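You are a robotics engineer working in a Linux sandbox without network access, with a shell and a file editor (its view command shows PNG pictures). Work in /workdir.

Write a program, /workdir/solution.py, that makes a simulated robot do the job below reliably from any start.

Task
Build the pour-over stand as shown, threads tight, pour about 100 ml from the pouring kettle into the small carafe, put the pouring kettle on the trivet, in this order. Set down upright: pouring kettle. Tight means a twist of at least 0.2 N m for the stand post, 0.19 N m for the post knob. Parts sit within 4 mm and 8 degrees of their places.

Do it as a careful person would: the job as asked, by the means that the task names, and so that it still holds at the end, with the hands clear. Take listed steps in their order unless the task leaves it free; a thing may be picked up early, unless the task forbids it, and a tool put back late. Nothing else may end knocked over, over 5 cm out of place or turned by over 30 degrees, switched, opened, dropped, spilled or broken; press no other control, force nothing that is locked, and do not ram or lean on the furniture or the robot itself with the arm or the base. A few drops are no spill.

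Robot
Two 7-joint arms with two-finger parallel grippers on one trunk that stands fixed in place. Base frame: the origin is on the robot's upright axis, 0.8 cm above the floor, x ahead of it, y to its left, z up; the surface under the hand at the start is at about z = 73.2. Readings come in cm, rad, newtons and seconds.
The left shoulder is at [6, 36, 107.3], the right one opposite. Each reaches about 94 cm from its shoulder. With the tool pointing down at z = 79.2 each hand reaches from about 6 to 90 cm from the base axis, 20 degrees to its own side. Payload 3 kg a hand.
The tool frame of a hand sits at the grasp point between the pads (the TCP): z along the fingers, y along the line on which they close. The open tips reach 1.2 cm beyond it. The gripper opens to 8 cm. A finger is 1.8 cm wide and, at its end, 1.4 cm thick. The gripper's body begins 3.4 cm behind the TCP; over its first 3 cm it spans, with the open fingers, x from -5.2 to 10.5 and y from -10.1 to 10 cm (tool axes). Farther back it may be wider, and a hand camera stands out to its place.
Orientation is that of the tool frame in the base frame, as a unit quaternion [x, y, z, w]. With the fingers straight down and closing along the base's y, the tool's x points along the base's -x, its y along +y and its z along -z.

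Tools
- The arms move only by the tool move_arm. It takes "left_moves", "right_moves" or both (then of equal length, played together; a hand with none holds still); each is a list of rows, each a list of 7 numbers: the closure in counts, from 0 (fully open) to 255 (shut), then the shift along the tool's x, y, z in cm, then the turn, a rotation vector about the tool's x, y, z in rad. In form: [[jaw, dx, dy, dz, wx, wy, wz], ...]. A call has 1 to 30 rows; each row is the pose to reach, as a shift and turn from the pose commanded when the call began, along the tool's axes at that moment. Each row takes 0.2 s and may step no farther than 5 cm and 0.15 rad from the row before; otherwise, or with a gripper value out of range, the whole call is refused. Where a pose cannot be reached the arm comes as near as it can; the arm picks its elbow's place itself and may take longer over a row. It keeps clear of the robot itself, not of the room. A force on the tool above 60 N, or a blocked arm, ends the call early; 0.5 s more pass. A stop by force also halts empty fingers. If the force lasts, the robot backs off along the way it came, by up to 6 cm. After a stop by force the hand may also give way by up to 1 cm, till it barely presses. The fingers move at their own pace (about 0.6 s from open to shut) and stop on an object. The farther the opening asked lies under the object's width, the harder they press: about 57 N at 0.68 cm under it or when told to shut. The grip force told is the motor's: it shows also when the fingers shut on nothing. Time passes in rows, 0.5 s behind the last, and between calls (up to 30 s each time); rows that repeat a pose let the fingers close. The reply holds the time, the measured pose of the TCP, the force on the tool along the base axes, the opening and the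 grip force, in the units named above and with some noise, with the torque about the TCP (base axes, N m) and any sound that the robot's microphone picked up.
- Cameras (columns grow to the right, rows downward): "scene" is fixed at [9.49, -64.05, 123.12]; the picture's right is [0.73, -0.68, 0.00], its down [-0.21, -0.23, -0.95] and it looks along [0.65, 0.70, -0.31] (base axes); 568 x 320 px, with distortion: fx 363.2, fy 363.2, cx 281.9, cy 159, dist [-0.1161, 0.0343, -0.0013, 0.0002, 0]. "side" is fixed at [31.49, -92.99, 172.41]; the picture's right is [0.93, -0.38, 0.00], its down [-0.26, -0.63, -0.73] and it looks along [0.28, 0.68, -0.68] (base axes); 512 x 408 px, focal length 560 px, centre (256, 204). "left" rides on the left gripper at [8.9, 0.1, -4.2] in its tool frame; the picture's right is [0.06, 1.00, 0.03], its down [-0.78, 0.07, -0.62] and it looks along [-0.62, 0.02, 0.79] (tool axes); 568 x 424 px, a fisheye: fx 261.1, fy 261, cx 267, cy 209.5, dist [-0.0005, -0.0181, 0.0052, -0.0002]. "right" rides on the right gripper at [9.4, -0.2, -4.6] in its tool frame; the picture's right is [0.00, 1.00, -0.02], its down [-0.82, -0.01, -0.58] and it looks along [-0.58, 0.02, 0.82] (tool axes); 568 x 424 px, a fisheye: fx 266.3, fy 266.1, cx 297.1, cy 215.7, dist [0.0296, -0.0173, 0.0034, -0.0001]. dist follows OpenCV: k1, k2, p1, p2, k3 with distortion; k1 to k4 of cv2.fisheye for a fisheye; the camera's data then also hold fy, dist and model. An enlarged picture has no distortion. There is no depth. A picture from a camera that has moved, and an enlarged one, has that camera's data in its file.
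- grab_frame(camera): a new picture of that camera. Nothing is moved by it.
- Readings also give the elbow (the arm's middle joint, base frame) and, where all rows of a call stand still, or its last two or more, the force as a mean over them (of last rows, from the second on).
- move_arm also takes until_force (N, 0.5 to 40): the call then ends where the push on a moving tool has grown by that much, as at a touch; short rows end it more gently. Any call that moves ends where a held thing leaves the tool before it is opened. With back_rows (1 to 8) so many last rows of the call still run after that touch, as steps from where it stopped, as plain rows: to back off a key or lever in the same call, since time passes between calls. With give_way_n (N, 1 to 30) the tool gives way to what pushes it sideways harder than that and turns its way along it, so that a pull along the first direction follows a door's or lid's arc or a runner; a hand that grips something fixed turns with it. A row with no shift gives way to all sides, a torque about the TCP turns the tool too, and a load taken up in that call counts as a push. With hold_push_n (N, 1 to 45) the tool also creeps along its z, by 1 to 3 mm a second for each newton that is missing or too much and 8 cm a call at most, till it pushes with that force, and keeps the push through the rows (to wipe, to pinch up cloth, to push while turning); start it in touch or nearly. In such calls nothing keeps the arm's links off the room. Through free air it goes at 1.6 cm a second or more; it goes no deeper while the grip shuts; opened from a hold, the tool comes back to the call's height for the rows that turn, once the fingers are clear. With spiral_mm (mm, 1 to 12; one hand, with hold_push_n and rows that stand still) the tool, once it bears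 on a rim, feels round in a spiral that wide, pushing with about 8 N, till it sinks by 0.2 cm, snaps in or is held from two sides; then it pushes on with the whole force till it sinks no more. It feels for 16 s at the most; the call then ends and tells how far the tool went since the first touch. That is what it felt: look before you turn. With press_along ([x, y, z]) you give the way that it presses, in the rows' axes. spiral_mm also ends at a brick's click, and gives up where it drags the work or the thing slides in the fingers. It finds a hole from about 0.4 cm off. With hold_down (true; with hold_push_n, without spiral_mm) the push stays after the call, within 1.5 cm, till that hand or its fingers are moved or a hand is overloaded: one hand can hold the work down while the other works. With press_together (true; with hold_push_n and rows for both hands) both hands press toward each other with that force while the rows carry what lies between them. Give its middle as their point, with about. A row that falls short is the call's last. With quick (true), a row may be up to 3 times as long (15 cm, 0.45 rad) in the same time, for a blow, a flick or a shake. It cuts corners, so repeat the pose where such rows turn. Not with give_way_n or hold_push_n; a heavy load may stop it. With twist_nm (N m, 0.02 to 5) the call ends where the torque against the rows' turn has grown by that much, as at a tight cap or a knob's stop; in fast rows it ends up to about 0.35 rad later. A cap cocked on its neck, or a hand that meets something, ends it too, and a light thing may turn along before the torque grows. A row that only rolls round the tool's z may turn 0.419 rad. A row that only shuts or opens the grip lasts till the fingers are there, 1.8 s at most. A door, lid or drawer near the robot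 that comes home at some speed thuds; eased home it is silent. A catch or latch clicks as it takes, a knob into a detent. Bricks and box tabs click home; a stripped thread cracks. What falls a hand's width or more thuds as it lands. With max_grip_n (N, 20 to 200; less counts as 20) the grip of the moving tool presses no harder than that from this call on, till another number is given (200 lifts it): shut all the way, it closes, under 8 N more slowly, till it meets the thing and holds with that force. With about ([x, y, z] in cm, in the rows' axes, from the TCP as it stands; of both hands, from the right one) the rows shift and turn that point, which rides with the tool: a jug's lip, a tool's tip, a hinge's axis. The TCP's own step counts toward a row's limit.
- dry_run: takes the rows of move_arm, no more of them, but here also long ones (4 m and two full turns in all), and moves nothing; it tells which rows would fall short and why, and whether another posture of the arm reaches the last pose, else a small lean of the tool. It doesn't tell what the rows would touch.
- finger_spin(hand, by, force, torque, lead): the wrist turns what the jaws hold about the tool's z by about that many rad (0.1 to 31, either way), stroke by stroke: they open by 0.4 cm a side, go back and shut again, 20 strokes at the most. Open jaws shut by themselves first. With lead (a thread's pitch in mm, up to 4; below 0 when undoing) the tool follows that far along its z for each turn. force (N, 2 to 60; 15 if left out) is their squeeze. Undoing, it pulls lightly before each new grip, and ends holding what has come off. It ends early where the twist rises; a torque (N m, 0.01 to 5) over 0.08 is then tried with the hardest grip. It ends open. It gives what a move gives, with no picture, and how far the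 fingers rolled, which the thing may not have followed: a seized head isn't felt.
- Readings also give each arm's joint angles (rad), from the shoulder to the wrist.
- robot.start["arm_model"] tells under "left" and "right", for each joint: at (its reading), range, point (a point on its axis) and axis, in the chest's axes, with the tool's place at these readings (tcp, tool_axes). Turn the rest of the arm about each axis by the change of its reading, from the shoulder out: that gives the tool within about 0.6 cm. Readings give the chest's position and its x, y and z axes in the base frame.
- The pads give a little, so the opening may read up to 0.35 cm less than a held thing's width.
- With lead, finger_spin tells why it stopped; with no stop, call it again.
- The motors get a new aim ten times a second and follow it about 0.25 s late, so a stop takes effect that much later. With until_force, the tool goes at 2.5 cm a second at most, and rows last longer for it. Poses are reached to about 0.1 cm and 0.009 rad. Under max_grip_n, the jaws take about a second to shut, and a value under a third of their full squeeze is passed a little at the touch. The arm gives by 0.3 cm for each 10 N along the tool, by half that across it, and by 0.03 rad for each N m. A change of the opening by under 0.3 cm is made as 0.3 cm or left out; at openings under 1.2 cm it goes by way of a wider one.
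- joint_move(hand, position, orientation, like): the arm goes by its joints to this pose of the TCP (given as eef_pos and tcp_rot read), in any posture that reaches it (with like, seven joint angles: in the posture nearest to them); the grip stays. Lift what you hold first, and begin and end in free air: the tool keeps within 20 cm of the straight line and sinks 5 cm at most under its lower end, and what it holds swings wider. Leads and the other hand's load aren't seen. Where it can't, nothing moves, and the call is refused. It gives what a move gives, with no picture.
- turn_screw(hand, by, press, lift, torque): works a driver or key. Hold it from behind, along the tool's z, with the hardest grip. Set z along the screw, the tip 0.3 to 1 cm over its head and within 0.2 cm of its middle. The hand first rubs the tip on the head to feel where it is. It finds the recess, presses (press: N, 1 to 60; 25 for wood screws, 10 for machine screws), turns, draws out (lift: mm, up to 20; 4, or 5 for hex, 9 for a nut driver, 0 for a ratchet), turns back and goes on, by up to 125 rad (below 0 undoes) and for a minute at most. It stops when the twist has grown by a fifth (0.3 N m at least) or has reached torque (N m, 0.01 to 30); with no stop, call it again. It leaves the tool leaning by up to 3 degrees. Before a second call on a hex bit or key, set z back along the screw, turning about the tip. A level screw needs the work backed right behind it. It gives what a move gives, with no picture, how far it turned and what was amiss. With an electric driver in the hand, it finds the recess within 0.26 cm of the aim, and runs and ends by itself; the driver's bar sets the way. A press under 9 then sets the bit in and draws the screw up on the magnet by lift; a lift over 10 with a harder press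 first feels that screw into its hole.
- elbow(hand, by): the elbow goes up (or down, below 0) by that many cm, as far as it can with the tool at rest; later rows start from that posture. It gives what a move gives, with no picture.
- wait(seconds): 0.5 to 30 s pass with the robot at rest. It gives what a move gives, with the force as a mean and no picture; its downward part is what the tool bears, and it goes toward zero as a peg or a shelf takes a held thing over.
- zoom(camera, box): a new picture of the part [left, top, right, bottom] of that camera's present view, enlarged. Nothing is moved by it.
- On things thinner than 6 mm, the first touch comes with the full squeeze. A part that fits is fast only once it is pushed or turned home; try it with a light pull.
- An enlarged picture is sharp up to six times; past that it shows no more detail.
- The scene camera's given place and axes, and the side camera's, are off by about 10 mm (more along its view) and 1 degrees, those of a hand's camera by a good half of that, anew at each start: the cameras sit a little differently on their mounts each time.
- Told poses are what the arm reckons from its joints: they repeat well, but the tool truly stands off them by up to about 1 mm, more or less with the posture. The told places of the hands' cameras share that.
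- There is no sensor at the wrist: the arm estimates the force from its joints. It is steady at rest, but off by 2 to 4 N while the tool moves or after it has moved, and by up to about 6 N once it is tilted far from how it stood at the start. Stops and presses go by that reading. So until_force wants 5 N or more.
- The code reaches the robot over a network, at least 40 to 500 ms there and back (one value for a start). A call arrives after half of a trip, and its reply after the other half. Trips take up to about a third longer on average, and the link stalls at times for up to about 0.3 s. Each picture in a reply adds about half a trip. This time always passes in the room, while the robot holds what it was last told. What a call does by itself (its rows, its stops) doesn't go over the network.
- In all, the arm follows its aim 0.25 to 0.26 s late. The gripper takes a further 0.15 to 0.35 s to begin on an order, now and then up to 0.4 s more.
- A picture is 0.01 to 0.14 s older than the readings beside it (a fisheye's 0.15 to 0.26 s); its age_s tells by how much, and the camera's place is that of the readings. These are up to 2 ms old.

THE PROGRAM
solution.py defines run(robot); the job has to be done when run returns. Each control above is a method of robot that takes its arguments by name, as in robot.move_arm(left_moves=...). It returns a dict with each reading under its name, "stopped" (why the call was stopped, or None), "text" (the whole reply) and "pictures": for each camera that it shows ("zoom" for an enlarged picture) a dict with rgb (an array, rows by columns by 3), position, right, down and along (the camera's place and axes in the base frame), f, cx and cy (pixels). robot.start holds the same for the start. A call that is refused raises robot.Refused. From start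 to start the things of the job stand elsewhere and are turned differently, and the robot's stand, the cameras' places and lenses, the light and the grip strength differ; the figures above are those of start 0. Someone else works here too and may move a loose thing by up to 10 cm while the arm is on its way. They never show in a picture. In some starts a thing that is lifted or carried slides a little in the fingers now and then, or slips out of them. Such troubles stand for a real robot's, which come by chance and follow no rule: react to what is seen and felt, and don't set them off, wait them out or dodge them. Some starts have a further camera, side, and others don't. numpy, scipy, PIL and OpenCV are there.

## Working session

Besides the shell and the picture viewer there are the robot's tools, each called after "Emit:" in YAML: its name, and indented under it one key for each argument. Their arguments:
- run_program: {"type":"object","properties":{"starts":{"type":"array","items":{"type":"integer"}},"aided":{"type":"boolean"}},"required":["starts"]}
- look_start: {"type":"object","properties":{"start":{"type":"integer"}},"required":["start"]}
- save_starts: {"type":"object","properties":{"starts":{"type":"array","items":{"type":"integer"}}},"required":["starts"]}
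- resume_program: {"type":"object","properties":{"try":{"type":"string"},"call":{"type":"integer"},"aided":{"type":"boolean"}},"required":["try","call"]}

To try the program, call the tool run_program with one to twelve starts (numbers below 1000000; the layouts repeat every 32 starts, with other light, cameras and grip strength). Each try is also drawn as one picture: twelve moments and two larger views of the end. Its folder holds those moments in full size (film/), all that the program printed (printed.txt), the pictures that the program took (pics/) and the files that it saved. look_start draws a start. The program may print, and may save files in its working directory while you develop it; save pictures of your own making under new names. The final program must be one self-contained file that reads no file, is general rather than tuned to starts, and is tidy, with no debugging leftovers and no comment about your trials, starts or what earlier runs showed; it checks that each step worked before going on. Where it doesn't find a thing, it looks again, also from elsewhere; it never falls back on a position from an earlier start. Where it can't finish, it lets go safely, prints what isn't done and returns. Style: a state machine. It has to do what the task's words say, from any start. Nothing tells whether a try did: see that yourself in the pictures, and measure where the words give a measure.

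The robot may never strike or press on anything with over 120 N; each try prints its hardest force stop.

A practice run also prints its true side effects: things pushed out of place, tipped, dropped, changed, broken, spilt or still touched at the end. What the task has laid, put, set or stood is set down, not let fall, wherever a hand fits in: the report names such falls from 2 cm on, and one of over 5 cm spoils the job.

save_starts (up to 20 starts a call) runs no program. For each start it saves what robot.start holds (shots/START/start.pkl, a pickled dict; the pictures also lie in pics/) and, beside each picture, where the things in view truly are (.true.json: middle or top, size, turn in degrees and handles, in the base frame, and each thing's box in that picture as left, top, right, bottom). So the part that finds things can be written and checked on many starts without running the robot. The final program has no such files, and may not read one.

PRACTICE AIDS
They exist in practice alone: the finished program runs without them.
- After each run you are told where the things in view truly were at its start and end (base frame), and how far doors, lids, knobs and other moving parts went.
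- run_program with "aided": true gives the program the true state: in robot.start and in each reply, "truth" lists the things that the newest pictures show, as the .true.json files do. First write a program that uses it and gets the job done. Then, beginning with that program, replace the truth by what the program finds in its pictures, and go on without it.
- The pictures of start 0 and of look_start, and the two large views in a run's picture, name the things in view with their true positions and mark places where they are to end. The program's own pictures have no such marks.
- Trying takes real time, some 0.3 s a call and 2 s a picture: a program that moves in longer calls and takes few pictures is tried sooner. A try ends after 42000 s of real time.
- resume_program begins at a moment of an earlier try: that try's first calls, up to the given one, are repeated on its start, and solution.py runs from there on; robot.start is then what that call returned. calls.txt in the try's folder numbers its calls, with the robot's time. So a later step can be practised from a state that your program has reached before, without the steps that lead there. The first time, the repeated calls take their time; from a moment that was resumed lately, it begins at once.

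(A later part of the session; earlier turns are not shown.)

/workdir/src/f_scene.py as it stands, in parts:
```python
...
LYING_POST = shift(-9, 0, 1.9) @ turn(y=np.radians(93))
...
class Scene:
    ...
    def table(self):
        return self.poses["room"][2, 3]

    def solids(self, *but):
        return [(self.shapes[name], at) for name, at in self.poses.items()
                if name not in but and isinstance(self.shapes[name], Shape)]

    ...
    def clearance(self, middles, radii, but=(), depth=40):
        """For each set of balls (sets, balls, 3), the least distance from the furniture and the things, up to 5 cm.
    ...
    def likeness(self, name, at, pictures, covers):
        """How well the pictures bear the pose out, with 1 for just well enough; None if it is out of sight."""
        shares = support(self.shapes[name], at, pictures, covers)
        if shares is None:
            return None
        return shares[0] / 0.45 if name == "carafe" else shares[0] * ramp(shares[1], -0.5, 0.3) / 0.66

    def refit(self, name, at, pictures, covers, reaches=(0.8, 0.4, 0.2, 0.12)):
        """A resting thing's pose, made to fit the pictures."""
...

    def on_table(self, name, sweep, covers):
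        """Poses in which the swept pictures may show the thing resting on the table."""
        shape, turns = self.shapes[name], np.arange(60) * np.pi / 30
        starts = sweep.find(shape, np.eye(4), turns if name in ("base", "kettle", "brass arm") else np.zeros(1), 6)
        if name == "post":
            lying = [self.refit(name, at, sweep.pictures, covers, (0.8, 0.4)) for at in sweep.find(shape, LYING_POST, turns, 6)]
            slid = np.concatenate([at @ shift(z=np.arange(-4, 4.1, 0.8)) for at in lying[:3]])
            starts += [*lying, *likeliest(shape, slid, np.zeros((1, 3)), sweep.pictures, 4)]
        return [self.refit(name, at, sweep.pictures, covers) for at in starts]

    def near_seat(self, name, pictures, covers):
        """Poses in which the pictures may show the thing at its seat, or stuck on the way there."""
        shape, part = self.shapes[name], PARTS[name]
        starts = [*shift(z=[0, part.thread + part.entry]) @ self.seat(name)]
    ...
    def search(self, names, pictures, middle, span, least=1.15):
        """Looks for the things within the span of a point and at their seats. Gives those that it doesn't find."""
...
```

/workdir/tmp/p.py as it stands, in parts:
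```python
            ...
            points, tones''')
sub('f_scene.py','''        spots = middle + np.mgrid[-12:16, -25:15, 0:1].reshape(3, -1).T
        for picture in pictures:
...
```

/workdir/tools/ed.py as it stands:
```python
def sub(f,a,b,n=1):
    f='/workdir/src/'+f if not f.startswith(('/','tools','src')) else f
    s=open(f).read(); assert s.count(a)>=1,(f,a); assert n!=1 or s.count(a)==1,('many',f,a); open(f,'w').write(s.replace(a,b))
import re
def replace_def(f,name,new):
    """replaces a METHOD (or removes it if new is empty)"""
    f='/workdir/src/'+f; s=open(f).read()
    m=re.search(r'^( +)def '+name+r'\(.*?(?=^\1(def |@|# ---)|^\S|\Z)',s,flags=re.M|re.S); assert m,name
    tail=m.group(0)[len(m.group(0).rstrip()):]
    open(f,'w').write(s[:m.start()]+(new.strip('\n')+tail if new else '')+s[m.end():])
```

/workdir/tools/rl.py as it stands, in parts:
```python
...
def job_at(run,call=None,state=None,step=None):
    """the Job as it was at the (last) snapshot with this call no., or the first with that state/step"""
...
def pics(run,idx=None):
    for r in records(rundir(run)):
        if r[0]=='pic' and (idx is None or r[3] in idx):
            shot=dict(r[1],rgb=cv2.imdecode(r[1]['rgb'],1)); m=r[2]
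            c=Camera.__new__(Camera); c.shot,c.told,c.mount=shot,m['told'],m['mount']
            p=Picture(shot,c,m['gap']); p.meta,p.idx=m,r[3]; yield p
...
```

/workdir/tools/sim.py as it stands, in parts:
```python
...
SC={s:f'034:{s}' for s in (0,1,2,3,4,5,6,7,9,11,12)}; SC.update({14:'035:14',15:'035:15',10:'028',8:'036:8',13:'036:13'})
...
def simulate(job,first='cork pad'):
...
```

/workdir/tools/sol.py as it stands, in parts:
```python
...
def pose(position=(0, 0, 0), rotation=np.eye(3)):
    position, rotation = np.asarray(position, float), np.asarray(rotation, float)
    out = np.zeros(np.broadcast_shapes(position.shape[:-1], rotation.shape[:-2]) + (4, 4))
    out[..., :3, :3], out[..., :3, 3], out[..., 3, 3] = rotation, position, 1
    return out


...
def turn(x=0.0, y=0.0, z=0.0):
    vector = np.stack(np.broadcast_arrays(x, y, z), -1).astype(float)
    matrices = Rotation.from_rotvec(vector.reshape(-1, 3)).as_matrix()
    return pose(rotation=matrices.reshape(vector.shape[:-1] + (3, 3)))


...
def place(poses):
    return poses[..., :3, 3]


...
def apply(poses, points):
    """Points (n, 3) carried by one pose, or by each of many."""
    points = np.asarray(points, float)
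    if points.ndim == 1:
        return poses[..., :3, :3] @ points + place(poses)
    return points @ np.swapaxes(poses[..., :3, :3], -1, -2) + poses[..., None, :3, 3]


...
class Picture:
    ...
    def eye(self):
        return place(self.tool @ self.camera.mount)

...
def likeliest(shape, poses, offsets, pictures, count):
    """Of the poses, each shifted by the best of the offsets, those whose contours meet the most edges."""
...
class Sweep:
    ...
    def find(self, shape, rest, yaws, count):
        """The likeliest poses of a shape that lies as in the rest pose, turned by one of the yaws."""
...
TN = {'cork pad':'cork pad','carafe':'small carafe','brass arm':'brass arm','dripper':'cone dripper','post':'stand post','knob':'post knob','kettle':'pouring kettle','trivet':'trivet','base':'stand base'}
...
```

```bash
cd /workdir && PYTHONPATH=tools python - <<'E'
from ed import *
replace_def('f_scene.py','on_table','''    def on_table(self, name, sweep, covers):
        """Poses in which the swept pictures may show the thing resting on the table."""
        shape, pictures, turns = self.shapes[name], sweep.pictures, np.arange(60) * np.pi / 30
        starts = sweep.find(shape, np.eye(4), turns if name in ("base", "kettle", "brass arm") else np.zeros(1), 6)
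        if name == "post":
            lying = [self.refit(name, at, pictures, covers) for at in sweep.find(shape, LYING_POST, turns, 8)]
            lying.sort(key=lambda at: self.likeness(name, at, pictures, covers) or 0)
            offsets = np.mgrid[-0.7:0.8:0.7, -0.9:1:0.3, -4:4.1:0.5].reshape(3, -1).T
            for at in lying[-2:]:
                turned = at @ pose(shape.middle) @ turn(x=np.linspace(-0.15, 0.15, 9)) @ pose(-shape.middle)
                starts += [at, *likeliest(shape, turned, offsets @ at[:3, :3].T, pictures, 3)]
        return [self.refit(name, at, pictures, covers) for at in starts]
''')
E
python tools/build.py dev; cd tools; python off1.py | tail -5; cat > off2.py <<'E'
"""post search on all survey pictures"""
from rl import *
from multiprocessing import Pool
def one(run):
    n='post'; P=list(pics(run,[8,10,12,14])); job=job_at(run,state='SEARCH'); sc=job.scene; t=time.process_time()
    for p in P: p.camera.mount=job.hands[p.meta['side']=='right'].camera.mount
    T=P[0].meta['truth'][TN[n]]; sc.poses.pop(n,None); miss=sc.search([n],P,place(sc.poses['base']),44)
    return run+' '+('MISS' if miss else '%s %.2f'%(apply(sc.poses[n],sc.shapes[n].middle)-T['centre'],sc.likeness(n,sc.poses[n],P,sc.solids(n))))+' %.1f'%(time.process_time()-t)
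with Pool(2) as p: print(*p.map(one,[f'046:{k}' for k in (0,1,2,4,9)]+[f'047:{k}' for k in (3,5,6,7,8,10,11,12,13,14,15)]),sep='\n')
E
python off2.py; cat > simk.py <<'E'
"""kettle at all yaws"""
from sim import *
from multiprocessing import Pool
def one(a):
    s,y=a; job=job_at(SC[s],state='PLAN'); sc=job.scene; sc.poses['kettle']=pose(place(sc.poses['kettle']))@turn(z=np.radians(y))
    if sc.clearance(apply(sc.poses['kettle'],sc.shapes['kettle'].hull)[None],0,['kettle'])[0]<0.2: return ''
    o=simulate(job,'water').split(' |')[0]
    return f'{y}:'+','.join(w.replace('kett:','') for w in o.split() if 'view' not in w)+'/%.1f'%abs(job.grasp[1,1] if job.grasp is not None else 9)
with Pool(2) as p:
    for s in [int(v) for v in sys.argv[1:]]: print(s,*p.map(one,[(s,y) for y in range(0,360,30)]),flush=True)
E
python simk.py 0 6 9 10 13
```

```text
2059 lines
047:7 post moved [] missing [] (array([ 0.16, -0.04, -0.05]), np.float64(1.3388242943290307)) cpu 3.6
047:7 post moved [] missing [] (array([ 0.06,  0.05, -0.34]), np.float64(1.2220120512683212)) cpu 2.0
047:7 brass arm moved ['trivet', 'brass arm'] missing [] (array([ 0.06,  0.04, -0.14]), np.float64(1.4497400239329514)) cpu 3.6
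047:15 brass arm moved ['brass arm'] missing [] (array([ 0.16,  0.03, -0.27]), np.float64(1.3458040687117752)) cpu 2.2
047:15 brass arm moved ['brass arm'] missing [] (array([ 0.12,  0.02, -0.26]), np.float64(1.3635183687817092)) cpu 3.1
046:0 [-0.09 -0.05 -0.13] 1.36 4.3
046:1 [-0.06  0.02 -0.18] 1.35 4.3
046:2 [ 0.03  0.04 -0.25] 1.23 4.4
046:4 [ 0.06 -0.15 -0.28] 1.32 4.4
046:9 [-0.05  0.08 -0.28] 1.26 4.2
047:3 [ 0.13  0.03 -0.15] 1.42 3.7
047:5 [ 0.03 -0.02 -0.36] 1.39 4.4
047:6 [ 0.04  0.06 -0.18] 1.30 4.6
047:7 MISS 3.9
047:8 [-0.01  0.05 -0.05] 1.35 4.1
047:10 [-0.1  -0.1   0.02] 1.34 4.0
047:11 [-0.07  0.13 -0.57] 1.32 3.7
047:12 [-0.05  0.08 -0.22] 1.39 3.8
047:13 [ 0.06  0.12 -0.26] 1.43 3.8
047:14 [-0.06  0.03 -0.23] 1.25 3.9
047:15 [ 0.09 -0.   -0.39] 1.27 4.1
0 0:R3.1/0.4 30:R3.2/0.4 60:R3.6/0.4 90:R3.6/0.4 120:R3.3/0.4 150:R3.3/0.4 180:R7.1/0.7 210:R5.9/0.5 240:R4.4/0.4 270:R3.9/0.4 300:R4.5/0.4 330:R3.8/0.4
6 0:R3.3/0.4 30:R3.1/0.4 60:R3.4/0.4 90:R3.7/0.4 120:R3.3/0.4 150:R3.3/0.4 180:Rv7.8,R3.2/0.4 210:R6.9/0.7 240:R6.4/0.7 270:R3.9/0.4 300:R4.5/0.4 330:R3.5/0.4
9 0:R3.4/0.4 30:R3.2/0.4 60:R4.4/0.4 90:R3.4/0.4 120:R3.3/0.4 150:R5.8/0.5 180:R6.7/0.7 210:R7.2/0.7 240:Rv8.0,R3.0/0.4 270:Rv7.9,R3.0/0.4 300:R4.4/0.4 330:R3.5/0.4
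10 0:R3.1/0.4 30:R3.2/0.4 60:L3.3/0.4 90:L3.5/0.4 120:R3.4/0.4 150:R3.3/0.4 180:R4.7/0.4 210:Rv7.8,R3.5/0.4 240:Lv7.8,R3.5/0.4 270:R4.4/0.4 300:L3.4/0.4 330:L3.2/0.4
13 0:R3.6/0.4 30:R3.2/0.4 60:R3.3/0.4 90:R3.8/0.4 120:R3.3/0.4 150:Rv7.9,R3.3/0.4 180:Rv7.9,R3.3/0.4 210:Rv8.2,R3.3/0.4 240:R5.1/0.5 270:R3.5/0.4 300:R4.2/0.4 330:R3.7/0.4
```

```bash
cd /workdir && wc -l src/*.py solution.py
```

```text
   109 src/a_geometry.py
   136 src/b_shapes.py
   109 src/c_things.py
   351 src/d_vision.py
   196 src/e_kinematics.py
   233 src/f_scene.py
   358 src/g_planner.py
   502 src/h_job.py
    69 src/x_explore.py
    25 src/x_head.py
    69 src/z_dev.py
  2059 solution.py
  4216 total
```

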